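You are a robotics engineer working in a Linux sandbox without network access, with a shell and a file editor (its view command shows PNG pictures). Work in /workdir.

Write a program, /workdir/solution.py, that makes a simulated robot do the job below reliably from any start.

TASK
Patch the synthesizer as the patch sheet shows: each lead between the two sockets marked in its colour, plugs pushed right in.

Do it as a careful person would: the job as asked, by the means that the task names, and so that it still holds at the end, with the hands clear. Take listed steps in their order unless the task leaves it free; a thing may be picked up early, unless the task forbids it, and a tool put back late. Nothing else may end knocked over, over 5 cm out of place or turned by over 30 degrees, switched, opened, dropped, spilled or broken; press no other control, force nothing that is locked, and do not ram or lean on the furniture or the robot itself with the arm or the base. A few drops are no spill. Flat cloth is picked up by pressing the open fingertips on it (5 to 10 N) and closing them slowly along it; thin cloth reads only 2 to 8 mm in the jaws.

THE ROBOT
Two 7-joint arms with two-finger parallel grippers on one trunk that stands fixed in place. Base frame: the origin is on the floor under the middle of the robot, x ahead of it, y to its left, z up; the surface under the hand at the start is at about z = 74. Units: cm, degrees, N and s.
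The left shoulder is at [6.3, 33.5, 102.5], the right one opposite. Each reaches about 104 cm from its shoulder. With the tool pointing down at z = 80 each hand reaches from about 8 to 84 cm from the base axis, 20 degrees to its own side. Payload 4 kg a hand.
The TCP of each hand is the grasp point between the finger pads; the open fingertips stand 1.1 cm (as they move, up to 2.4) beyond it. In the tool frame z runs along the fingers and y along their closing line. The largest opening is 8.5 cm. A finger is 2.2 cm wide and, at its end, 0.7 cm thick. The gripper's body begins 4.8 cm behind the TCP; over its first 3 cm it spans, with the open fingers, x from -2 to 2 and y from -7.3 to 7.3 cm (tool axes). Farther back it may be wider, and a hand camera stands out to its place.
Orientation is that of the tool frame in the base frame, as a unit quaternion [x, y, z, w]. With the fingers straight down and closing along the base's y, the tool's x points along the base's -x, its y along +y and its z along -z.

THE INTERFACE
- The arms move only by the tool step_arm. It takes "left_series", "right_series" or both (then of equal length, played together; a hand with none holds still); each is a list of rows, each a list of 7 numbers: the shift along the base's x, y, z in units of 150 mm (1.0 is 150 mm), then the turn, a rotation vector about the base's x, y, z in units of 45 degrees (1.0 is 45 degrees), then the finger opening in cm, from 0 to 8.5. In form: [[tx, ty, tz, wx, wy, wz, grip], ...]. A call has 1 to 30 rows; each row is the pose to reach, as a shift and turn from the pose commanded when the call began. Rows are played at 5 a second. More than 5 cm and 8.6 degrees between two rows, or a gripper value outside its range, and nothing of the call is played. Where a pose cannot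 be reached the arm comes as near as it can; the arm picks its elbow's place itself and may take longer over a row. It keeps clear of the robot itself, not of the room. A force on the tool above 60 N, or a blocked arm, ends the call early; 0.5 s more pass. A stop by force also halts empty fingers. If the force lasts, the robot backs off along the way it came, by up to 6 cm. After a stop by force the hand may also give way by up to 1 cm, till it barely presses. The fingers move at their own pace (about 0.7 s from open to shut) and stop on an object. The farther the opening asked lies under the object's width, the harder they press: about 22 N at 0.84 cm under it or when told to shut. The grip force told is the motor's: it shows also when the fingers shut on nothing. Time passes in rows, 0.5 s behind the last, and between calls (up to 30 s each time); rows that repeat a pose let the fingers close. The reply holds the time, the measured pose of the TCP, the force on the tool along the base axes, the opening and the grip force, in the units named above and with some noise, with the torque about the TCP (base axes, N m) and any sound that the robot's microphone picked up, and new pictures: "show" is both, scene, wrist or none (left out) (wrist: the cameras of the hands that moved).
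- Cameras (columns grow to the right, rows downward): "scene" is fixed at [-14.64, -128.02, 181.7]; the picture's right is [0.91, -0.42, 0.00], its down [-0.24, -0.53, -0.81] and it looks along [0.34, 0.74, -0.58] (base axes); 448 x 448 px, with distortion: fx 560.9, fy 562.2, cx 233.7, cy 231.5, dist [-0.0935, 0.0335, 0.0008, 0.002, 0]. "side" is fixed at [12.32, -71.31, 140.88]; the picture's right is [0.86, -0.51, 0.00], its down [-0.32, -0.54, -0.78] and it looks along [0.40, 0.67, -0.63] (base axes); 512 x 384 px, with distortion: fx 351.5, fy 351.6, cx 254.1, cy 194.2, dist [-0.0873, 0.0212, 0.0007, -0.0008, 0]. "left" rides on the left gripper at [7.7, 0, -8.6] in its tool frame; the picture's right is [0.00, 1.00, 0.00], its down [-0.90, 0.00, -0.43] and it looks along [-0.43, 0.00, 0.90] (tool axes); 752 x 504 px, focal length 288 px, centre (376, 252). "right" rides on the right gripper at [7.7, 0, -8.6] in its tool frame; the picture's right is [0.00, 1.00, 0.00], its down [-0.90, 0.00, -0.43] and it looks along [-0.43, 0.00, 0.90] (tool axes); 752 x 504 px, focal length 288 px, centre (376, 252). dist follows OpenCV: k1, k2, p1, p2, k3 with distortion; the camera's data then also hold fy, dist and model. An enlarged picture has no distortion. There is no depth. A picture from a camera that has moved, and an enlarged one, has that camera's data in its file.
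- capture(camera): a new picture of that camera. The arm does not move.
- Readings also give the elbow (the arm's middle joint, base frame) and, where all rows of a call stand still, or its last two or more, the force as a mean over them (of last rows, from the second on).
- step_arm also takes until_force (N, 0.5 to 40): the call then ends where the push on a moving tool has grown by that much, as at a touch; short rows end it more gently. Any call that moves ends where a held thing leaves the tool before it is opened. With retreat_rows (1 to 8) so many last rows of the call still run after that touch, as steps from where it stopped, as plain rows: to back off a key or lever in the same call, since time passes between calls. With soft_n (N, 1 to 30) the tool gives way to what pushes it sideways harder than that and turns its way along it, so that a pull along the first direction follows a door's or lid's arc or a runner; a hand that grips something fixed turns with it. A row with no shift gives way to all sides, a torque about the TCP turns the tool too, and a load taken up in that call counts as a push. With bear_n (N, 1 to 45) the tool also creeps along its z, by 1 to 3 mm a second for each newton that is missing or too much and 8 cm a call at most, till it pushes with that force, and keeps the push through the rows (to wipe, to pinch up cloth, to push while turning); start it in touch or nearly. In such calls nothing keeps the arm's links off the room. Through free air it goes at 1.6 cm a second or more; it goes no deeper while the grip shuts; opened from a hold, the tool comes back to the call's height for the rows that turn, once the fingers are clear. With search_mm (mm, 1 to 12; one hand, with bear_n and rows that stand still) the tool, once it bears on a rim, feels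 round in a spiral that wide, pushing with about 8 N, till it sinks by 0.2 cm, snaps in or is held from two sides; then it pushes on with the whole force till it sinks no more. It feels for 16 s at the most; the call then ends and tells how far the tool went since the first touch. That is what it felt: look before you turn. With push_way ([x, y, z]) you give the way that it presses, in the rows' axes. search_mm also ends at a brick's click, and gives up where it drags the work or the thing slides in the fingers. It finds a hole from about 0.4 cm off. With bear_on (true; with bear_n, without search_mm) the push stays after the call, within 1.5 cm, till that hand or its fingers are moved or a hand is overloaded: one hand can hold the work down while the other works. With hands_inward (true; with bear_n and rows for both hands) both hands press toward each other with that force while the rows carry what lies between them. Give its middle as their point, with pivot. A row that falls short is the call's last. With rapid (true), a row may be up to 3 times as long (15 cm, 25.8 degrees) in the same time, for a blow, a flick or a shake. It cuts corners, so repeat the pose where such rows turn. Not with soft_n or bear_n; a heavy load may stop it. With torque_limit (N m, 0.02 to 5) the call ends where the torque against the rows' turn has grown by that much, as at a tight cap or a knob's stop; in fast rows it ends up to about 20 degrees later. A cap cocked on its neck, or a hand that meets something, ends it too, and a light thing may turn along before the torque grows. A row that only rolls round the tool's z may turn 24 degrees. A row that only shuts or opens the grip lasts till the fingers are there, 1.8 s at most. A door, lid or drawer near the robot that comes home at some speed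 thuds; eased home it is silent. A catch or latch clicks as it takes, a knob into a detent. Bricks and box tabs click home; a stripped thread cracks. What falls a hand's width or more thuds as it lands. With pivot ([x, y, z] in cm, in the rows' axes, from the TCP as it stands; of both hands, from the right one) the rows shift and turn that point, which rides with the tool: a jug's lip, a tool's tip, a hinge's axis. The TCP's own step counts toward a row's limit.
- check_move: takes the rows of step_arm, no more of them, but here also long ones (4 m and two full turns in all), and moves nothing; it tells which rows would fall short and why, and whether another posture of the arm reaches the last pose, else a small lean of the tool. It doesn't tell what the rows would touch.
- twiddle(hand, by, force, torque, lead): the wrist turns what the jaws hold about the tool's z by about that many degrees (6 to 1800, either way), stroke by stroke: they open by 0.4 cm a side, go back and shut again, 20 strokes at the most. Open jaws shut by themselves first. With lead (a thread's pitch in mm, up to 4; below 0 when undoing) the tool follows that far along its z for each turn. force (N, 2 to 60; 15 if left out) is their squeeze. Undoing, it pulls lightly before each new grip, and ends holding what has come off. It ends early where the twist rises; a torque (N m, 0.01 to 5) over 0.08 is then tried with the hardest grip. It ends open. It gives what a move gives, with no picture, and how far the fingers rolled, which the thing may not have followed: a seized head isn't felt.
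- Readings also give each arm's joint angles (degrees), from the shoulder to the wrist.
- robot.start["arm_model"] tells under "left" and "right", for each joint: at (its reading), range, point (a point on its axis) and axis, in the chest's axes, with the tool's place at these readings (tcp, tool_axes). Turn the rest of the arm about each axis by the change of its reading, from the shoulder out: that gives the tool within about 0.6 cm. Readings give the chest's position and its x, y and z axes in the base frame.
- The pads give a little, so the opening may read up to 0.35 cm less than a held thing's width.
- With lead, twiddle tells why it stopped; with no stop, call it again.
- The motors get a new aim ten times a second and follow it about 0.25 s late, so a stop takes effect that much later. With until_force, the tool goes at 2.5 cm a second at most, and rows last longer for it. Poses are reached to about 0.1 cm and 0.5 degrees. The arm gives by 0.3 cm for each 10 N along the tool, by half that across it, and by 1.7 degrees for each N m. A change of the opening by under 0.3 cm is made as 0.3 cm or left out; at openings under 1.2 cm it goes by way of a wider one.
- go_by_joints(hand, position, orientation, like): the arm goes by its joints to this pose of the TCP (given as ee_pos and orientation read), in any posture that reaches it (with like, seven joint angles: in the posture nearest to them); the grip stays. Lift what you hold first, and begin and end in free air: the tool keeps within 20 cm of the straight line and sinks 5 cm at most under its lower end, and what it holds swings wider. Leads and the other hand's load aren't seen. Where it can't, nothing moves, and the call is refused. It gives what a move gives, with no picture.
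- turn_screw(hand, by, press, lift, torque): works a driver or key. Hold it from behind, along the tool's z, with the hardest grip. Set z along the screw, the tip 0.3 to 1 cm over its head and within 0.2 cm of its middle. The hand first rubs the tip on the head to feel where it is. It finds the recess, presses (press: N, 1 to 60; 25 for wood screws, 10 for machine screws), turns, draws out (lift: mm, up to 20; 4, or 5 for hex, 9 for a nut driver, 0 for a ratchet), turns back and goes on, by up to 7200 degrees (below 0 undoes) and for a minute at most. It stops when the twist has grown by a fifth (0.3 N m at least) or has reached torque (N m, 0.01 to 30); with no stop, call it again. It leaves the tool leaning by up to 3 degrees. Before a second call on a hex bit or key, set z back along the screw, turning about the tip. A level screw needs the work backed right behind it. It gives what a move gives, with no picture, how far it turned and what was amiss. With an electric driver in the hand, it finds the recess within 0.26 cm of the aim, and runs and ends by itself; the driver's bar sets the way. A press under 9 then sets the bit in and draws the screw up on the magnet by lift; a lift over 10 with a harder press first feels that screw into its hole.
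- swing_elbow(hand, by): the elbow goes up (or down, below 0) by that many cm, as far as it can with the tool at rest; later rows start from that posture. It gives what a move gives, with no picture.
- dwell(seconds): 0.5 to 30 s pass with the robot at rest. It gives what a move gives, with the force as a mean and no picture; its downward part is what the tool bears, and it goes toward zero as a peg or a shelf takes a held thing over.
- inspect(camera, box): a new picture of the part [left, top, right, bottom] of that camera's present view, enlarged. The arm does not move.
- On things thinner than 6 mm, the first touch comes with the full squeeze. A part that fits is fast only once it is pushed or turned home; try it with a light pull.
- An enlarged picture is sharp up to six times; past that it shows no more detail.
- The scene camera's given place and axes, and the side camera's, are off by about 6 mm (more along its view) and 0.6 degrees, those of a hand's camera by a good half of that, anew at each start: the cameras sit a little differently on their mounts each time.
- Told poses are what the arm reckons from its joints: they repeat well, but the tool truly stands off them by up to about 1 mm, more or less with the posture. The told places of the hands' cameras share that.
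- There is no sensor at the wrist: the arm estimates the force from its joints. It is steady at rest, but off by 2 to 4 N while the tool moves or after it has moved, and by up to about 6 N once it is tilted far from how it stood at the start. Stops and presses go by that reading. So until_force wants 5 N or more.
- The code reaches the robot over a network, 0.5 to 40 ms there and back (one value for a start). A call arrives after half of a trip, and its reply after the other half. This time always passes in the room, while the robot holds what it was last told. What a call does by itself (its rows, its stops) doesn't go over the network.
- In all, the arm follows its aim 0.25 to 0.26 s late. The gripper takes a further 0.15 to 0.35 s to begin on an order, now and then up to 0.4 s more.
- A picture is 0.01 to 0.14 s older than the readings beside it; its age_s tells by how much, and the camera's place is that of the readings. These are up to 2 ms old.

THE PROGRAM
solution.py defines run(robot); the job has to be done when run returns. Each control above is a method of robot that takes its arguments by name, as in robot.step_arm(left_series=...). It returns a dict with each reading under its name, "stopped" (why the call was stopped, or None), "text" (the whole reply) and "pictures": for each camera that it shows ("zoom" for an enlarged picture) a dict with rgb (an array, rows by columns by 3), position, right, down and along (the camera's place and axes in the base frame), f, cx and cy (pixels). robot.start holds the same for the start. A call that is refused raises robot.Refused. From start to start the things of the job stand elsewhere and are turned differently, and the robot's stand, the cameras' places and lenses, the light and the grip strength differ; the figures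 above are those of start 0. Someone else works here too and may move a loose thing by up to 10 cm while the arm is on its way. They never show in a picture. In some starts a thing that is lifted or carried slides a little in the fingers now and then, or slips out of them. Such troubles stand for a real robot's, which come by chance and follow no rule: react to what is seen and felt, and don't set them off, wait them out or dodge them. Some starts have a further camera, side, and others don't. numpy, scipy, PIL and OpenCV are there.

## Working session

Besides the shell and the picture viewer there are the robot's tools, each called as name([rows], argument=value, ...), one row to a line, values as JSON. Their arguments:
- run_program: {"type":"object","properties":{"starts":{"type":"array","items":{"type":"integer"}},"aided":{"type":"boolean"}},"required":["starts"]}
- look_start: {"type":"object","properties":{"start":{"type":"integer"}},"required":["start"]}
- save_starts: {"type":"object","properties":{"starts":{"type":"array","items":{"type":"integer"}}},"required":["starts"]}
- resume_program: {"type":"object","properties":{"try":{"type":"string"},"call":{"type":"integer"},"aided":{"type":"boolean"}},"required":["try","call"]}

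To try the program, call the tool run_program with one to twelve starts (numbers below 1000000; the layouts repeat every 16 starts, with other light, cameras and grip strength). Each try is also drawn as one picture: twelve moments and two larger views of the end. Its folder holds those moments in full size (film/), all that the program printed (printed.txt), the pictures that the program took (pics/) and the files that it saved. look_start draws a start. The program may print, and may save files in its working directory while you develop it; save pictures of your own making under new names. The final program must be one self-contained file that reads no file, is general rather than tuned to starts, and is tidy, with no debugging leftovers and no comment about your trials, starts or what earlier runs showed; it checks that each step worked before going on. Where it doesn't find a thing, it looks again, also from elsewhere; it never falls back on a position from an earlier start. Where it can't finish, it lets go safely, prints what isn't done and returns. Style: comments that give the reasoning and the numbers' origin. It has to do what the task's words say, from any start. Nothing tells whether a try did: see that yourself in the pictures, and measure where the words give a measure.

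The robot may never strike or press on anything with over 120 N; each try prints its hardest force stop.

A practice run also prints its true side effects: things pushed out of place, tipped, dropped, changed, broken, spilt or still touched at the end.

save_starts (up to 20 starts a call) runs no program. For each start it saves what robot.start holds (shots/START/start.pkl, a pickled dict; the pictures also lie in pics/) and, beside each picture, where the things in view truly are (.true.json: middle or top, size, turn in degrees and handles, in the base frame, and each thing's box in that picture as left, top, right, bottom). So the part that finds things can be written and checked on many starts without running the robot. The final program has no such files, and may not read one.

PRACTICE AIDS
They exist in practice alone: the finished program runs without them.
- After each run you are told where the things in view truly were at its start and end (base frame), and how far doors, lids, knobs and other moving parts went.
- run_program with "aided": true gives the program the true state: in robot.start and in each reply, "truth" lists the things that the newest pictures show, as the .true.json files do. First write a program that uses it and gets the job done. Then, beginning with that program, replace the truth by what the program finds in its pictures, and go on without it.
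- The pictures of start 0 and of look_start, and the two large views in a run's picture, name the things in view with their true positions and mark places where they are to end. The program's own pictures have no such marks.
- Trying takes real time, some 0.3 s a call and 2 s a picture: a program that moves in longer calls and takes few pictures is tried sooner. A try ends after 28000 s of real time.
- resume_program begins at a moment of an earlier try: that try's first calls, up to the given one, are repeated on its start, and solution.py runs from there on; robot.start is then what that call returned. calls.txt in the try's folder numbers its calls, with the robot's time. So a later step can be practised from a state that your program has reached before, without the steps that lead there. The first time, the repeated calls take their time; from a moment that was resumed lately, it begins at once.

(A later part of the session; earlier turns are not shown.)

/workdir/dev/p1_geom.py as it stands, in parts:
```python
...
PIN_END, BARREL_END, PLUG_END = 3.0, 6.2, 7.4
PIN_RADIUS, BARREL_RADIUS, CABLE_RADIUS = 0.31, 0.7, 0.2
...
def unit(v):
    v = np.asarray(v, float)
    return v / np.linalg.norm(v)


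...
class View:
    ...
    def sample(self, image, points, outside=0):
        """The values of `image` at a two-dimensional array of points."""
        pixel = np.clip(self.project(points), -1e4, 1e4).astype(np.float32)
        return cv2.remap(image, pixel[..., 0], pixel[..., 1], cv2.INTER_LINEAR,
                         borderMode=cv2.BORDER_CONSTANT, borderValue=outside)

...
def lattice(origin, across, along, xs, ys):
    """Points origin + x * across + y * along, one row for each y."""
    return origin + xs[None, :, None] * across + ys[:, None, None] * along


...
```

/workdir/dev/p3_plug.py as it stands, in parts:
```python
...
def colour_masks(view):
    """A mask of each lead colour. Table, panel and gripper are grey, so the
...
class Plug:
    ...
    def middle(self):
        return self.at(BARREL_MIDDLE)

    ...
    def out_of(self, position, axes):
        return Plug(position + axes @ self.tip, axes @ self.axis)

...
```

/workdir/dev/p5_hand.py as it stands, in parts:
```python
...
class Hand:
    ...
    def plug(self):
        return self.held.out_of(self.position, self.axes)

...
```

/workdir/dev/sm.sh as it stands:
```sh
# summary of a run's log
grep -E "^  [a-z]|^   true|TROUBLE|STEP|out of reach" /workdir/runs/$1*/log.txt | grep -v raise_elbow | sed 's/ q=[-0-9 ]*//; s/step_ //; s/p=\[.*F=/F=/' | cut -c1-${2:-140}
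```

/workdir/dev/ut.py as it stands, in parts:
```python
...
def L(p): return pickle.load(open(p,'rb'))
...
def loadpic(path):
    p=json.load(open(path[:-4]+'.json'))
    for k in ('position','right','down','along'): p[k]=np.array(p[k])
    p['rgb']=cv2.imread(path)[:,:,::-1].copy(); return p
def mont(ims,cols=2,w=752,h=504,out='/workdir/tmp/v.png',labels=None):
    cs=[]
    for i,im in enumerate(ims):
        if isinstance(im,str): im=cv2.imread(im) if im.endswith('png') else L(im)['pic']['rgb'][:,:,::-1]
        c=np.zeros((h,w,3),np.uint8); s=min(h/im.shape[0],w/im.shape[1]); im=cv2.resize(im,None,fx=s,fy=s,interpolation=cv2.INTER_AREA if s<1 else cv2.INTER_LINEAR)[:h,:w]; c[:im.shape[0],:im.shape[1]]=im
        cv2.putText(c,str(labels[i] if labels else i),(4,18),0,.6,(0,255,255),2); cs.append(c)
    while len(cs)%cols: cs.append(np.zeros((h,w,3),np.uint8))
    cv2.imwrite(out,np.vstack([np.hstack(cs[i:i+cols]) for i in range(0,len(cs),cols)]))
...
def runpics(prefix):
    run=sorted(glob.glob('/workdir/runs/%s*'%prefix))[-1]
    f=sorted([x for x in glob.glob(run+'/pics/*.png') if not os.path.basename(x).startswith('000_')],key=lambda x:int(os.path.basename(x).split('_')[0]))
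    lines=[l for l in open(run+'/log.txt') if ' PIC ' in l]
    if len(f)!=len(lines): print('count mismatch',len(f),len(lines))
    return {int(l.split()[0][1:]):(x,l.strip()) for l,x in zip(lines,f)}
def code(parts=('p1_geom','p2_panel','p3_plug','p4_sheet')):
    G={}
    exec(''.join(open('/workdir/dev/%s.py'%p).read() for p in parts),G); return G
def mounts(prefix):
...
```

```bash
cd /workdir/dev; cat > t_m.py <<'E'
from ut import *
ims=[];lab=[]
for run,ks in (('046_start70',[279,282]),('046_start61',[86,99]),('046_start54',[409]),('046_start66',[406]),('046_start74',[407])):
    P=runpics(run)
    for k in ks: ims.append(P[k][0]); lab.append(run[-2:]+' '+str(k))
mont(ims,4,400,308,labels=lab)
E
python3 t_m.py; sed -n 1,60p ut.py; awk '/^#25[6-9] /,/^#270 /' ../runs/046_start70/log.txt | cut -c1-200 | sed 's/attempt>//; s/ q=[-0-9 ]*//' | head -30
```

```text
import pickle,cv2,numpy as np,json,glob,os
np.set_printoptions(precision=2, suppress=True, linewidth=160)
def L(p): return pickle.load(open(p,'rb'))
def ray(pic,u,v):
    d=pic['along']+pic['right']*(u-pic['cx'])/pic['f']+pic['down']*(v-pic['cy'])/pic['f']; return d/np.linalg.norm(d)
def onz(pic,u,v,z):
    d=ray(pic,u,v); return pic['position']+d*(z-pic['position'][2])/d[2]
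def proj(pic,P):
    d=np.asarray(P,float)-pic['position']; z=d@pic['along']
    return np.stack([pic['cx']+pic['f']*(d@pic['right'])/z,pic['cy']+pic['f']*(d@pic['down'])/z],-1)
def tri(obs):
    A=np.zeros((3,3));b=np.zeros(3)
    for pic,u,v in obs:
        d=ray(pic,u,v);M=np.eye(3)-np.outer(d,d);A+=M;b+=M@pic['position']
    return np.linalg.solve(A,b)
def loadpic(path):
    p=json.load(open(path[:-4]+'.json'))
    for k in ('position','right','down','along'): p[k]=np.array(p[k])
    p['rgb']=cv2.imread(path)[:,:,::-1].copy(); return p
def mont(ims,cols=2,w=752,h=504,out='/workdir/tmp/v.png',labels=None):
    cs=[]
    for i,im in enumerate(ims):
        if isinstance(im,str): im=cv2.imread(im) if im.endswith('png') else L(im)['pic']['rgb'][:,:,::-1]
        c=np.zeros((h,w,3),np.uint8); s=min(h/im.shape[0],w/im.shape[1]); im=cv2.resize(im,None,fx=s,fy=s,interpolation=cv2.INTER_AREA if s<1 else cv2.INTER_LINEAR)[:h,:w]; c[:im.shape[0],:im.shape[1]]=im
        cv2.putText(c,str(labels[i] if labels else i),(4,18),0,.6,(0,255,255),2); cs.append(c)
    while len(cs)%cols: cs.append(np.zeros((h,w,3),np.uint8))
    cv2.imwrite(out,np.vstack([np.hstack(cs[i:i+cols]) for i in range(0,len(cs),cols)]))
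def overlay(G,view,colour,plugs,scale=6,half=None):
    p0=plugs[0]; c=view.project(p0.at(3.9)); d=np.linalg.norm(p0.middle()-view.position); h=half or int(4.6*view.f/d)
    us=np.arange(-h,h,2*h/420)+c[0]; vs=np.arange(-h,h,2*h/420)+c[1]; U,V=np.meshgrid(us,vs)
    im=cv2.remap(view.rgb[:,:,::-1].copy(),U.astype(np.float32),V.astype(np.float32),cv2.INTER_LINEAR)
    for q in G['edge_pixels'](view,colour,p0.middle(),3.6):
        cv2.circle(im,tuple(((q-c+h)*420/2/h).round().astype(int).tolist()),0,(255,255,255),-1)
    for p,col in zip(plugs,[(0,0,0),(255,255,0),(0,128,255)]):
        g=G['outline_gap'](view,p,np.c_[U.ravel(),V.ravel()]).reshape(U.shape)<0
        im[cv2.morphologyEx(g.astype(np.uint8),cv2.MORPH_GRADIENT,np.ones((2,2),np.uint8))>0]=col
        cv2.circle(im,tuple(((view.project(p.at(.32))-c+h)*420/2/h).round().astype(int).tolist()),int(.32*view.f/np.linalg.norm(p.tip-view.position)*210/h),col,1)
    return im
def runpics(prefix):
    run=sorted(glob.glob('/workdir/runs/%s*'%prefix))[-1]
    f=sorted([x for x in glob.glob(run+'/pics/*.png') if not os.path.basename(x).startswith('000_')],key=lambda x:int(os.path.basename(x).split('_')[0]))
    lines=[l for l in open(run+'/log.txt') if ' PIC ' in l]
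    if len(f)!=len(lines): print('count mismatch',len(f),len(lines))
    return {int(l.split()[0][1:]):(x,l.strip()) for l,x in zip(lines,f)}
def code(parts=('p1_geom','p2_panel','p3_plug','p4_sheet')):
    G={}
    exec(''.join(open('/workdir/dev/%s.py'%p).read() for p in parts),G); return G
def mounts(prefix):
    run=sorted(glob.glob('/workdir/runs/%s*'%prefix))[-1]; m={}
    import re
    for l in open(run+'/log.txt'):
        if l.startswith('  mount'):
            a=re.findall(r'\[([^\]]*)\]',l); m[l.split()[1]]=np.array(eval('['+a[0]+']'))
            if l.split()[1]=='left': m['origin']=np.array([float(x) for x in a[1].split()]); m['yaw']=float(l.split(']')[-1].split()[0])
    return m
#256 t=589 step_ l shift>glide p=[40.85 35.17 85.73] y=-170 l=8 F=[1.4, 3.0, 3.1] w=1.41 g=38.7stopped in row 12 (left hand): force
  touch [0.01 0.   0.02] [0.71 0.   6.52]
#257 t=589 step_ l shift>glide p=[40.83 35.14 86.52] y=-170 l=8 F=[1.4, -0.1, -0.4] w=1.41 g=38.4
#258 t=590 step_ l insert>glide p=[39.2  34.87 86.36] y=-170 l=8 F=[3.0, 1.6, -0.3] w=1.41 g=38.3
#259 t=593 step_ l shift>glide p=[39.21 34.94 85.51] y=-170 l=7 F=[2.8, 0.4, 1.6] w=1.41 g=38.9stopped in row 9 (left hand): force
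  depth 0.22201034569515343
#260 t=596 step_ l plug_first>insert>rest p=[39.2  34.86 84.02] y=-170 l=8 F=[1.4, 0.9, 3.7] w=1.41 g=38.7the left tool went since the first touch: [0.03, -0.05, -0.5
  searched 1.7099494226273322 [-0.02  0.08 -1.71]
#261 t=600 step_ l push>glide p=[39.18 34.92 82.72] y=-170 l=8 F=[-4.6, 3.0, 24.7] w=1.41 g=38.6heard: snap
  pushed 3.009956342764937
#262 t=602 step_ l insert>let_go>set_grip>rest p=[39.17 34.93 82.73] y=-170 l=8 F=[1.8, 1.3, 2.2] w=2.55 g=0.0
#263 t=605 step_ l shift>glide p=[39.9  34.99 86.77] y=-170 l=8 F=[0.2, 0.6, 0.5] w=2.55 g=0.1
#264 t=612 step_ l withdraw>glide p=[ 39.89  34.97 103.21] y=-170 l=8 F=[2.0, 2.3, -1.1] w=2.55 g=0.0
STEP red hand_over_second
#265 t=613 step_ r hand_over_second>glide p=[35.01 19.83 95.17] y=90 l=45 F=[0.4, 2.1, -1.0] w=0.59 g=37.4
#266 t=618 step_ l travel>glide p=[ 40.02  27.69 106.22] y=91 l=-24 F=[2.8, 2.1, 1.1] w=4.05 g=0.1
#267 PIC left hand_over_second>take_over>sight_given>look_closely
#268 t=619 step_ l travel>glide p=[ 29.92  27.54 106.16] y=90 l=-25 F=[4.1, 1.3, 0.6] w=4.05 g=0.0
#269 PIC left hand_over_second>take_over>sight_given>look_closely
  handing [0.   0.08 0.05] 0.6403008274102796 0.8973063973063973
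#270 t=621 step_ l take_over>glide p=[ 35.05  27.51 105.43] y=90 l=-25 F=[2.9, 1.9, -1.4] w=4.05 g=0.1
```

View /workdir/tmp/v.png

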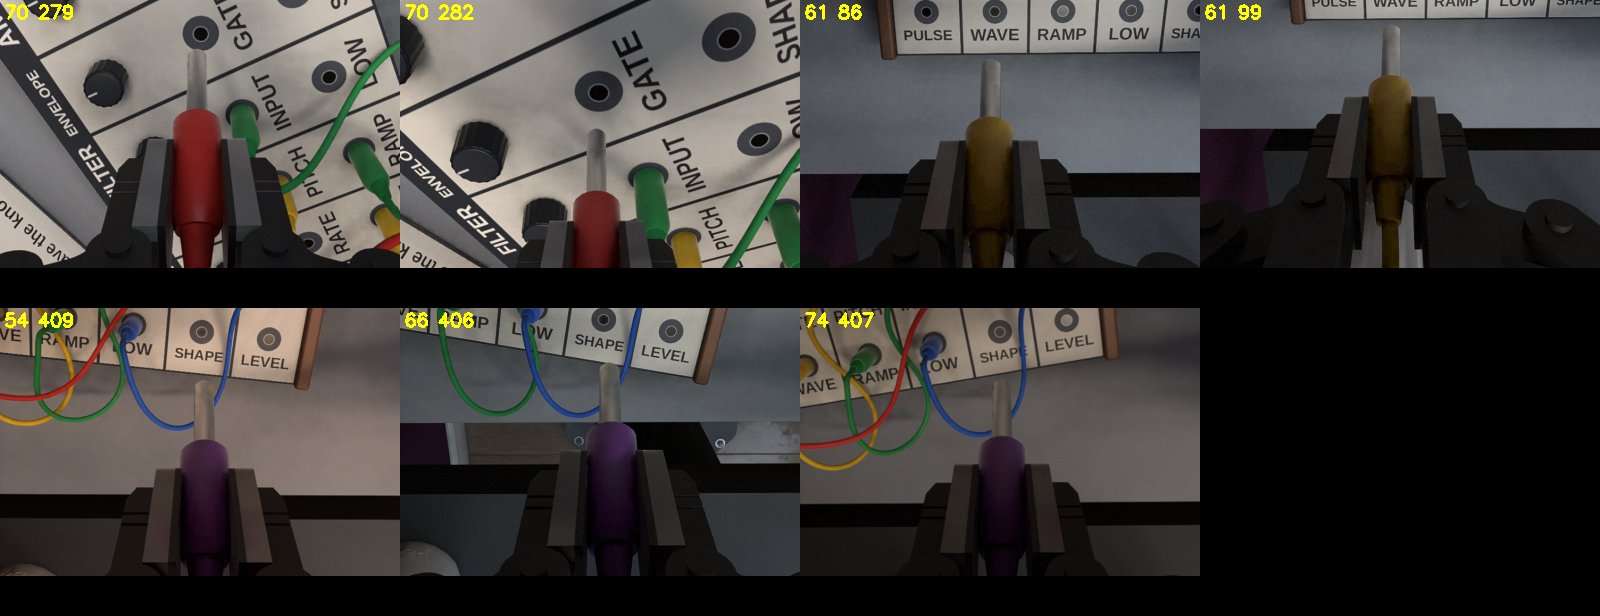

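```bash
cd /workdir/dev; cat > t_s.py <<'E'
import re,glob,numpy as np
np.set_printoptions(precision=2,suppress=True,linewidth=170)
T=[];D=[];S=[]
for f in sorted(glob.glob('../runs/04[56]*/log.txt')+glob.glob('../runs/020*/log.txt')):
    for l in open(f):
        if l.startswith('  touch ['): T.append(float(l.split('[')[1].split(']')[0].split()[2]))
        if l.startswith('  depth'): D.append(float(l.split()[1]))
        if l.startswith('  searched'): S.append((D[-1],float(l.split()[1])))
T=np.array(T);D=np.array(D)
print(len(T),np.percentile(T,[0,1,5,25,50,75,95,99,100])); print(np.sort(T[abs(T)>.2]))
print(np.histogram(D,np.arange(-.4,2.3,.1))[0]); print(np.sort([s[1] for s in S])); print(np.sort([s[0] for s in S]))
E
python3 t_s.py
cat > t_f.py <<'E'
from ut import *
import re
G=code(); out=[]
for run in sorted(glob.glob('../runs/04[56]*')):
    name=os.path.basename(run)
    try: P=runpics(name); m=mounts(name)
    except Exception as e: continue
    lines=open(run+'/log.txt').read().split('\n'); colour=None
    for i,l in enumerate(lines):
        if l.startswith('STEP ') and len(l.split())==3: colour=l.split()[1]
        if 'check_grip>look_closely' in l:
            k=int(l.split()[0][1:]); fr=lines[i+1].split()[1]
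            t=next((x for x in lines[i:i+16] if x.startswith('  touch [')),None); fl=next((x for x in lines[i:i+16] if 'feel_tip>glide' in x),None)
            if not t or not fl: continue
            lean=float(re.search(r' l=(-?\d+)',fl).group(1)); tip=np.array([float(x) for x in t.split('[')[2].split(']')[0].split()])
            ax=np.array([np.sin(np.radians(lean)),0,np.cos(np.radians(lean))])
            err=float(t.split('[')[1].split(']')[0].split()[2])
            if fr!='None': tip=tip+(float(fr)-3)*ax
            pic=loadpic(P[k][0]); pic['f']=pic.get('f',pic.get('fx'))
            prev=[x for x in lines[:i] if re.match(r'#\d+ t=\d+ \S+ l ',x)][-1]
            pos=np.array([float(x) for x in prev.split('p=[')[1].split(']')[0].split()]); yaw=float(re.search(r' y=(-?\d+)',prev).group(1)); ln=float(re.search(r' l=(-?\d+)',prev).group(1))
            A=G['attitude'](yaw,ln); pos=pic['position']-A@G['CAMERA_PLACE']
            out.append((name,k,colour,fr,err,pic,m['left'],pos,A,tip,ax))
pickle.dump(out,open('fronts.pkl','wb')); print(len(out))
E
python3 t_f.py; sed -n 70,139p p1_geom.py
```

```text
318 [-1.67 -0.53 -0.15 -0.05  0.    0.06  0.13  0.21  0.24]
[-1.67 -1.45 -0.64 -0.53 -0.52 -0.47 -0.46 -0.43 -0.3  -0.29 -0.22  0.22  0.22  0.23  0.24]
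[ 0  0  1  4  9 29  9  1  1  1  6  2  2 20 85 46 65 25  1  0  0  9  0  0  0  0]
[0.61 1.14 1.17 1.53 1.7  1.71 1.72 1.72 1.72 1.72 1.73 1.75 1.75 1.76 1.76 1.76 1.78 1.78 1.78 1.78 1.79 1.79 1.8  1.8  1.8  1.81 1.81 1.81 1.81 1.81 1.82 1.82 1.82
 1.83 1.83 1.84 1.84 1.84 1.84 1.84 1.84 1.84 1.85 1.85 1.85 1.85 1.85 1.85 1.86 1.86 1.86 1.87 1.87 1.88 1.89]
[-0.11 -0.03 -0.02 -0.01 -0.01  0.01  0.01  0.03  0.04  0.05  0.05  0.06  0.09  0.09  0.12  0.13  0.13  0.14  0.14  0.14  0.15  0.15  0.15  0.15  0.15  0.15  0.16  0.16
  0.16  0.16  0.16  0.17  0.17  0.17  0.17  0.17  0.17  0.18  0.18  0.18  0.19  0.19  0.19  0.2   0.21  0.21  0.22  0.23  0.24  0.24  0.26  0.28  0.3   0.44  0.59]
211


def attitude(yaw, lean=0.0):
    """Tool axes. Upright at yaw 0 the camera is on the robot's side; a
    positive lean tips the hand over toward its camera."""
    return turn(UP, yaw) @ turn([0, 1, 0], -lean) @ np.diag([-1.0, 1.0, -1.0])


class View:
    """A picture with its pinhole camera. `mount` is the camera's seating
    error: a shift (cm) and a turn (radians) in the camera's own axes."""

    def __init__(self, picture, mount=np.zeros(6)):
        self.picture = picture
        self.rgb = picture["rgb"]
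        self.f = picture["f"]
        self.centre = np.array([picture["cx"], picture["cy"]], float)
        told = np.column_stack([picture["right"], picture["down"], picture["along"]])
        self.position = np.asarray(picture["position"], float) + told @ mount[:3]
        self.axes = told @ Rotation.from_rotvec(mount[3:]).as_matrix()

    def project(self, points):
        local = (np.asarray(points, float) - self.position) @ self.axes
        # Points behind the camera are thrown far outside the picture.
        return self.centre + self.f * local[..., :2] / np.maximum(local[..., 2:], 1e-2)

    def ray(self, pixel):
        flat = (np.asarray(pixel, float) - self.centre) / self.f
        return np.concatenate([flat, np.ones_like(flat[..., :1])], -1) @ self.axes.T

    def on_level(self, pixel, z):
        ray = self.ray(pixel)
        return self.position + ray * (z - self.position[2]) / ray[..., 2:]

    def shows(self, points, margin=0):
        pixel = self.project(points)
        size = np.array(self.rgb.shape[1::-1])
        return np.all((pixel >= margin) & (pixel <= size - 1 - margin), -1)

    def sample(self, image, points, outside=0):
        """The values of `image` at a two-dimensional array of points."""
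        pixel = np.clip(self.project(points), -1e4, 1e4).astype(np.float32)
        return cv2.remap(image, pixel[..., 0], pixel[..., 1], cv2.INTER_LINEAR,
                         borderMode=cv2.BORDER_CONSTANT, borderValue=outside)

    def grey(self):
        return self.rgb.astype(np.float32).mean(2)


def lattice(origin, across, along, xs, ys):
    """Points origin + x * across + y * along, one row for each y."""
    return origin + xs[None, :, None] * across + ys[:, None, None] * along


def disc(radius):
    size = 2 * int(round(radius)) + 1
    return cv2.getStructuringElement(cv2.MORPH_ELLIPSE, (size, size))


def peak(score):
    """Column and row of the highest value, refined by a parabola, and the value."""
    row, column = np.unravel_index(np.argmax(score), score.shape)
    place = np.array([column, row], float)
    for k, (line, i) in enumerate(((score[row], column), (score[:, column], row))):
        if 0 < i < len(line) - 1:
            bend = line[i - 1] - 2 * line[i] + line[i + 1]
            if bend < 0:
                place[k] += 0.5 * (line[i - 1] - line[i + 1]) / bend
    return place, float(score[row, column])
```

```bash
cd /workdir/dev; cat > t_g.py <<'E'
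from ut import *
G=code(); D=L('fronts.pkl'); globals().update({k:G[k] for k in ('unit','lattice','colour_masks','ndimage','BARREL_RADIUS','PLUG_END')})
def bf(view,colour,plug,half,share,length=40):
    side = unit(np.cross(plug.axis, plug.middle() - view.position))
    near = plug.tip + (BARREL_RADIUS - 0.05) * np.cross(plug.axis, side)
    along = np.arange(0.5, PLUG_END, 0.02)
    mask = colour_masks(view)[colour].astype(np.float32)
    strip = view.sample(mask, lattice(near, side, plug.axis, np.linspace(-half,half,int(half*20)+1), -along))
    solid = ndimage.binary_opening(strip.mean(1) > share, np.ones(length))
    return float(along[solid.argmax()]) - 0.08 if solid.any() and not solid[0] else np.nan
R=[];bad=[]
for name,k,colour,fr,err,pic,m,pos,A,tip,ax in D:
    v=G['View'](pic,m); p=G['Plug'](tip,ax).out_of(pos,A)
    r=[bf(v,colour,p,*a) for a in ((.2,.5),(.5,.25),(.5,.15),(.6,.3),(.5,.25,25))]
    R.append(r)
    if not abs(r[0]-3)<.2 or not abs(r[1]-3)<.2: print(name,k,colour,fr[:4],err,np.array(r)); bad.append((v,colour,name))
R=np.array(R); print(np.nanmedian(R,0),np.nanstd(R,0),np.isnan(R).sum(0),(abs(R-3)>.25).sum(0))
ims=[]
for v,c,n in bad[:12]:
    im=v.rgb[:,:,::-1].copy(); im=np.clip(im*1.5,0,255).astype(np.uint8); im[cv2.morphologyEx(colour_masks(v)[c],cv2.MORPH_GRADIENT,np.ones((3,3),np.uint8))>0]=255; ims.append(im)
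mont(ims,4,400,308)
E
python3 t_g.py
```

```text
045_start49 418 purple 3.16 -0.1 [3.22 3.22 3.22 3.22 3.22]
045_start57 210 green 3.12 -0.12 [3.2  3.2  3.2  3.22 3.2 ]
045_start63 241 red 2.90 0.04 [2.78 2.78 2.78 2.8  2.78]
046_start54 166 green 3.02 -0.01 [3.18 3.2  3.18 3.2  3.2 ]
046_start61 99 yellow 1.46 -0.12 [1.42 1.42 1.42 1.44 1.42]
046_start61 188 green 3.10 -0.1 [3.22 3.22 3.2  3.24 3.22]
046_start66 437 purple 2.98 0.04 [3.24 3.24 3.24 3.26 3.24]
046_start79 270 red 2.96 0.01 [2.78 2.78 2.76 2.78 2.78]
046_start80 160 green 2.76 0.18 [2.78 2.8  2.78 2.8  2.8 ]
[3.   3.   3.   3.02 3.  ] [0.15 0.15 0.15 0.15 0.15] [0 0 0 0 0] [1 1 1 2 1]
```

View /workdir/tmp/v.png

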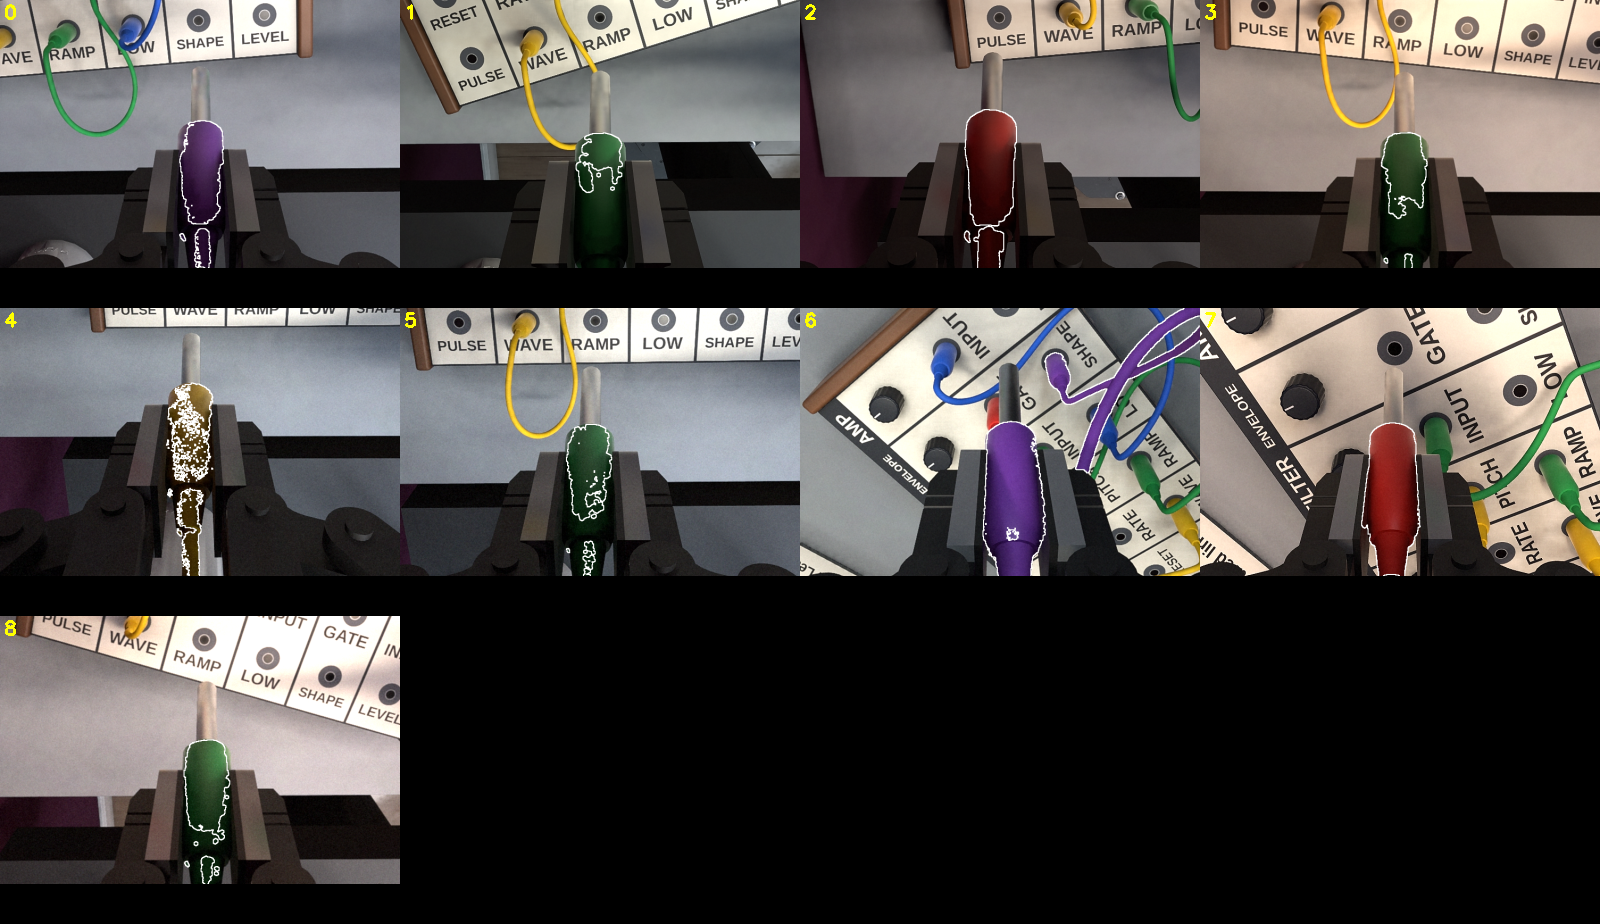

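```bash
cd /workdir/dev; cat > t_h.py <<'E'
exec(open('t_g.py').read().split("R=[]")[0])
rng=np.random.default_rng(0); R=[]
for name,k,colour,fr,err,pic,m,pos,A,tip,ax in D:
    if (name,k)==('046_start61',99): continue
    v=G['View'](pic,m)
    for j in range(6):
        p=G['Plug'](tip+(0,rng.uniform(-.25,.25),0),ax).out_of(pos,A)
        R.append([bf(v,colour,p,*a) for a in ((.2,.5),(.5,.25),(.5,.15),(.6,.3),(.5,.25,25),(.4,.2,30))])
        if not abs(R[-1][1]-3)<.3 or not abs(R[-1][0]-3)<.3: print(name,k,np.array(R[-1]))
    if (name,k)==('046_start61',86):
        rgb=cv2.GaussianBlur(v.rgb.astype(np.float32),(0,0),.7)/255; hsv=cv2.cvtColor(rgb,cv2.COLOR_RGB2HSV)
        grey=rgb[(hsv[...,1]<.3)&(hsv[...,2]>.2)]; c=np.median(grey/grey.mean(1,keepdims=True),0); print('cast',c)
        h2=cv2.cvtColor(rgb/c,cv2.COLOR_RGB2HSV); s=(h2[...,1]>.5)&(h2[...,0]<90)&(h2[...,2]>.12); print(np.percentile(h2[...,0][s],[5,25,50,75,95]),np.percentile(h2[...,2][s],[5,50,95]))
R=np.array(R); print(np.nanmedian(R,0),np.nanstd(R,0),np.isnan(R).sum(0),(abs(R-3)>.3).sum(0))
E
python3 t_h.py
```

```text
045_start49 81 [ nan 3.12 3.1  3.14 3.12 3.1 ]
045_start49 81 [ nan 3.12 3.12 3.14 3.12 3.12]
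045_start49 174 [3.78 3.1  3.1  3.12 3.1  3.1 ]
045_start49 174 [3.72 3.1  3.1  3.12 3.1  3.1 ]
045_start52 408 [3.72 2.9  2.9  2.92 2.9  2.9 ]
045_start52 408 [3.72 2.9  2.9  2.92 2.9  2.9 ]
045_start52 408 [3.8  2.9  2.9  2.92 2.9  2.9 ]
045_start55 82 [ nan 3.08 3.06 3.1  3.08 3.06]
045_start55 82 [ nan 3.06 3.06 3.08 3.06 3.06]
045_start55 82 [ nan 3.08 3.06 3.08 3.08 3.06]
045_start55 230 [ nan 3.02 3.02 3.06 3.02 3.02]
045_start55 230 [ nan 3.02 3.02 3.04 3.02 3.02]
045_start60 77 [3.64 3.02 3.02 3.04 3.02 3.02]
045_start60 400 [3.4  3.12 3.12 3.14 3.12 3.12]
045_start63 163 [ nan 2.96 2.96 3.   2.96 2.96]
046_start54 409 [4.16 3.04 3.02 3.06 3.04 3.02]
046_start61 86 [4.5  3.16 3.14 3.16 3.16 3.16]
046_start61 86 [4.62 3.16 3.16 3.18 3.16 3.16]
046_start61 86 [4.52 3.14 3.12 3.16 3.14 3.12]
046_start61 86 [4.74 3.16 3.14 3.18 3.16 3.14]
cast [0.95 1.   1.05]
[22.98 34.71 36.09 37.44 39.36] [0.13 0.21 0.37]
046_start61 188 [3.3  3.2  3.2  3.22 3.2  3.2 ]
046_start61 188 [3.3  3.2  3.2  3.22 3.2  3.2 ]
046_start61 188 [3.3  3.2  3.2  3.22 3.2  3.2 ]
046_start66 80 [ nan 3.06 3.04 3.06 3.06 3.04]
046_start66 164 [ nan 3.08 3.08 3.1  3.08 3.08]
046_start66 406 [ nan 3.06 3.04 3.08 3.06 3.04]
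046_start69 425 [4.92 3.1  3.08 3.12 3.1  3.08]
046_start70 496 [3.9  2.96 2.94 2.98 2.96 2.96]
046_start72 413 [3.38 3.   2.98 3.   3.   3.  ]
046_start72 413 [3.34 3.   2.98 3.   3.   3.  ]
046_start72 413 [3.44 3.   2.98 3.   3.   3.  ]
046_start72 503 [3.86 3.1  3.08 3.12 3.1  3.1 ]
046_start72 503 [3.36 3.1  3.08 3.12 3.1  3.1 ]
046_start72 503 [3.86 3.1  3.08 3.12 3.1  3.1 ]
046_start74 407 [ nan 3.02 3.   3.04 3.02 3.  ]
046_start74 407 [ nan 3.02 3.   3.04 3.02 3.  ]
046_start77 421 [ nan 2.94 2.94 2.96 2.94 2.94]
046_start79 164 [ nan 2.88 2.88 2.9  2.88 2.88]
046_start80 400 [ nan 2.9  2.88 2.9  2.9  2.88]
046_start80 400 [5.14 2.88 2.86 2.9  2.88 2.88]
046_start80 400 [5.2  2.88 2.88 2.9  2.88 2.88]
046_start80 400 [5.16 2.88 2.88 2.9  2.88 2.88]
[3.   3.   2.98 3.02 3.   3.  ] [0.2 0.1 0.1 0.1 0.1 0.1] [16  0  0  0  0  0] [26  0  0  0  0  0]
```

```bash
cd /workdir/dev; cat > t_i.py <<'E'
from ut import *
G=code(); rows=[]
for run in sorted(glob.glob('../runs/04[56]*')):
    name=os.path.basename(run)
    try: P=runpics(name)
    except Exception: continue
    H=np.zeros(14)
    for k,(f,l) in P.items():
        if 'scan' in l and k<130 or 'sight_sheet' in l:
            rgb=cv2.GaussianBlur(loadpic(f)['rgb'].astype(np.float32),(0,0),.7)/255; hsv=cv2.cvtColor(rgb,cv2.COLOR_RGB2HSV)
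            grey=rgb[(hsv[...,1]<.3)&(hsv[...,2]>.2)]; c=np.median(grey/grey.mean(1,keepdims=True),0)
            h=cv2.cvtColor(rgb/c,cv2.COLOR_RGB2HSV); s=(h[...,1]>.36)&(h[...,1]*h[...,2]>.07)
            H+=np.histogram(h[...,0][s],np.arange(22,51,2))[0]
    print(name[-2:],H.astype(int))
print('  ',np.arange(22,51,2))
E
python3 t_i.py; cat p4_sheet.py | sed -n 1,112p
```

```text
49 [6013 4152 2790  412   23   10   16   35   95  509 1673 2223  695    0]
51 [8510 1985 2862 2503   13   12   14   19   32   49  213  854 1575  721]
52 [5813 1722 1724  944   10   14   14   28   81  523 1180 1252  621   23]
54 [884 126  59  21  11   3   4   0  12  60 127 526 811 164]
55 [6002 2778 3173  938    0    0    0    5   22  137  911 1578 1564  210]
56 [869  20   2   0   0   0   0   0   0   0   0  88 597  10]
57 [11964  1634  1316  1662     7     7     8     9    24   209   662  1461  1944   319]
59 [7550  317  132   13    7    4   12   11   31  127  584 2317 4155  902]
60 [7378  777 1589 1181   12    8   19   29   55  445 1136 1621  257   61]
61 [1241  182   31    6    2    0    0    2    6   85 1002 1196  277    0]
62 [5093 1913 1757  850   10   13   11   14   75  319 1201 1614  425    1]
63 [8404 3725 1031  133   19   12   12    4   35  238  897 1083  225    1]
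54 [9328 5428 4670 2419   33    7    5    5   11  107  413  896 1324  702]
56 [6212 3823 3307  901    6    7    5    4   18  152  730  711  670  101]
61 [3647  970 1068  166    2    5    5    9   84  531 1427 1392  214    0]
64 [7361 3234 3888 1478    4    6   11   12   18   83  654 2323  901    3]
66 [5204 1515 2167  381    2    0    0    0   11  260 1878 1777   78    5]
69 [7275 4759 4451 1174    2    3    9   13   54  277  949  879  381    0]
70 [3084 2764 2506  120    3    4    1    5   78  466 1402 1084  288    1]
72 [8125 3251 3134 1752    7    5    9    4    4   43  566 1233  687  220]
74 [7587 2572 3597 1903    1    8    6    7   26  200  494  827  938  208]
77 [7451 1901 2063 1667    5   14   18   46   67  320  975 1913 1851  143]
79 [6782 2873 1409  908   21   10   13   18   25  103  257  333  860  486]
80 [6876 4083 2942  866  705  651  195  199  438  619  490  372  368  461]
   [22 24 26 28 30 32 34 36 38 40 42 44 46 48 50]

# ---------------------------------------------------------------------------
# The patch sheet
# ---------------------------------------------------------------------------
# The sheet draws the panel's sockets and knobs as dots, 1.21 times life size.
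# It leans at 60 degrees with its lowest dots 7.5 cm above the table.
SHEET_SCALE, SHEET_SLOPE, SHEET_LOWEST_DOTS = 1.21, 60.0, 7.5
SHEET_EDGES = (-3.6, 30.4, -6.6, 18.3)      # left, right, bottom, top, in panel cm
SHEET_WIDTH, SHEET_FOOT = 41.0, 3.5         # its foot is this far in front of the lowest dots
DOTS = np.array([(c * COLUMN_PITCH, back) for back in (0, ROW_PITCH, KNOB_ROW)
                 for c in range(COLUMNS)])


class Sheet:
    """Where the sheet stands: the dot of socket (0, 0), and the bearing it leans to."""

    def __init__(self, origin, yaw):
        self.origin = np.array(origin, float)
        self.back = heading(yaw)
        self.right = heading(yaw - 90)
        slope = np.radians(SHEET_SLOPE)
        self.uphill = np.cos(slope) * self.back + np.sin(slope) * UP
        self.corner = (self.origin + SHEET_SCALE * SHEET_EDGES[1] * self.right
                       - SHEET_FOOT * self.back - SHEET_LOWEST_DOTS * UP)

    def from_corner(self, right, back, up=0.0):
        """A point counted from the right end of the sheet's foot."""
        return self.corner + right * self.right + back * self.back + up * UP

    def distance(self, point):
        """From a point to the sheet's foot."""
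        along = np.clip((point - self.corner) @ self.right, -SHEET_WIDTH, 0)
        return np.linalg.norm(point - self.from_corner(along, 0))

    def traps(self, view, colour):
        """Whether a cable runs in under the sheet. Its lower margin has no colour."""
        strip = lattice(self.from_corner(0, 0, 0.5), self.right, self.back,
                        np.arange(-SHEET_WIDTH, 0.5, 0.1), np.arange(-0.6, 0.3, 0.1))
        return view.sample(colour_masks(view)[colour], strip).sum() > 3

    def points(self, places):
        return self.origin + SHEET_SCALE * np.asarray(places) @ np.array([self.right, self.uphill])

    def hides(self, view, point):
        """Whether the sheet covers the point's pixel, so that a blob there is print."""
        left, right, bottom, top = SHEET_EDGES
        corners = self.points([(left, bottom), (right, bottom), (right, top), (left, top)])
        normal = np.cross(self.right, self.uphill)
        ray = point - view.position
        along = (self.origin - view.position) @ normal / (ray @ normal)
        met = view.position + along * ray - corners[0]
        return bool(along > 0 and 0 < met @ self.right < SHEET_SCALE * (right - left)
                    and 0 < met @ self.uphill < SHEET_SCALE * (top - bottom))


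def find_dots(view, radius):
    """Centres of round spots of ink; lines and letters are too thin to stay."""
    weakest = cv2.GaussianBlur(view.rgb.min(2).astype(np.float32), (0, 0), 0.7)
    paper = cv2.morphologyEx(weakest, cv2.MORPH_CLOSE, disc(2 * radius))
    ink = ((weakest < 0.6 * paper) & (paper > 50)).astype(np.uint8)
    ink = cv2.morphologyEx(ink, cv2.MORPH_OPEN, disc(0.5 * radius))
    _, _, stats, centres = cv2.connectedComponentsWithStats(ink)
    area = stats[:, cv2.CC_STAT_AREA] / (np.pi * radius ** 2)
    return centres[(area > 0.3) & (area < 2.5)]


def read_sheet(view, table_z, distance):
    """The sheet and {colour: its two sockets}, or None if it is not read whole."""
    radius = 1.1 * view.f / distance
    dots = find_dots(view, radius)
    if len(dots) < len(SOCKETS):
        return None
    pitch = SHEET_SCALE * COLUMN_PITCH
    low = view.on_level(dots, table_z + SHEET_LOWEST_DOTS)

    def nearest(pixels):
        gaps = np.linalg.norm(pixels[:, None] - dots[None], axis=2)
        return gaps.argmin(1), gaps.min(1)

    # Try each pair of dots as neighbours in the lowest row.
    best = (0, None)
    for i, j in itertools.permutations(range(len(dots)), 2):
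        step = low[j] - low[i]
        if abs(np.linalg.norm(step) - pitch) < 0.7:
            for column in range(COLUMNS - 1):
                sheet = Sheet(low[i] - column * step, bearing(step) + 90)
                gaps = nearest(view.project(sheet.points(DOTS)))[1]
                score = np.clip(1 - gaps / (2 * radius), 0, 1).sum()
                best = max(best, (score, sheet), key=lambda pair: pair[0])
    if best[0] < 8:
        return None
    sheet = best[1]
    which, gaps = nearest(view.project(sheet.points(DOTS)))
    seen = gaps < 2 * radius
    mapping = cv2.findHomography(DOTS[seen], dots[which[seen]], cv2.RANSAC, 0.4 * radius)[0]
    if mapping is None:
        return None
    which, gaps = nearest(cv2.perspectiveTransform(DOTS[None], mapping)[0])
    seen = gaps < 0.5 * radius
    if not seen[:len(SOCKETS)].all() or seen[len(SOCKETS):].sum() < 4:
        return None
    patch = {}
    for socket, (u, v) in zip(SOCKETS, np.round(dots[which]).astype(int)):
        half = max(1, int(radius / 3))
        for colour, mask in colour_masks(view).items():
            if mask[v - half:v + half + 1, u - half:u + half + 1].mean() > 0.6:
                patch.setdefault(colour, []).append(socket)
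    if not patch or any(len(pair) != 2 for pair in patch.values()):
        return None
    ends = low[which[[0, COLUMNS - 1]]]
    return Sheet(ends[0], bearing(ends[1] - ends[0]) + 90), patch
```

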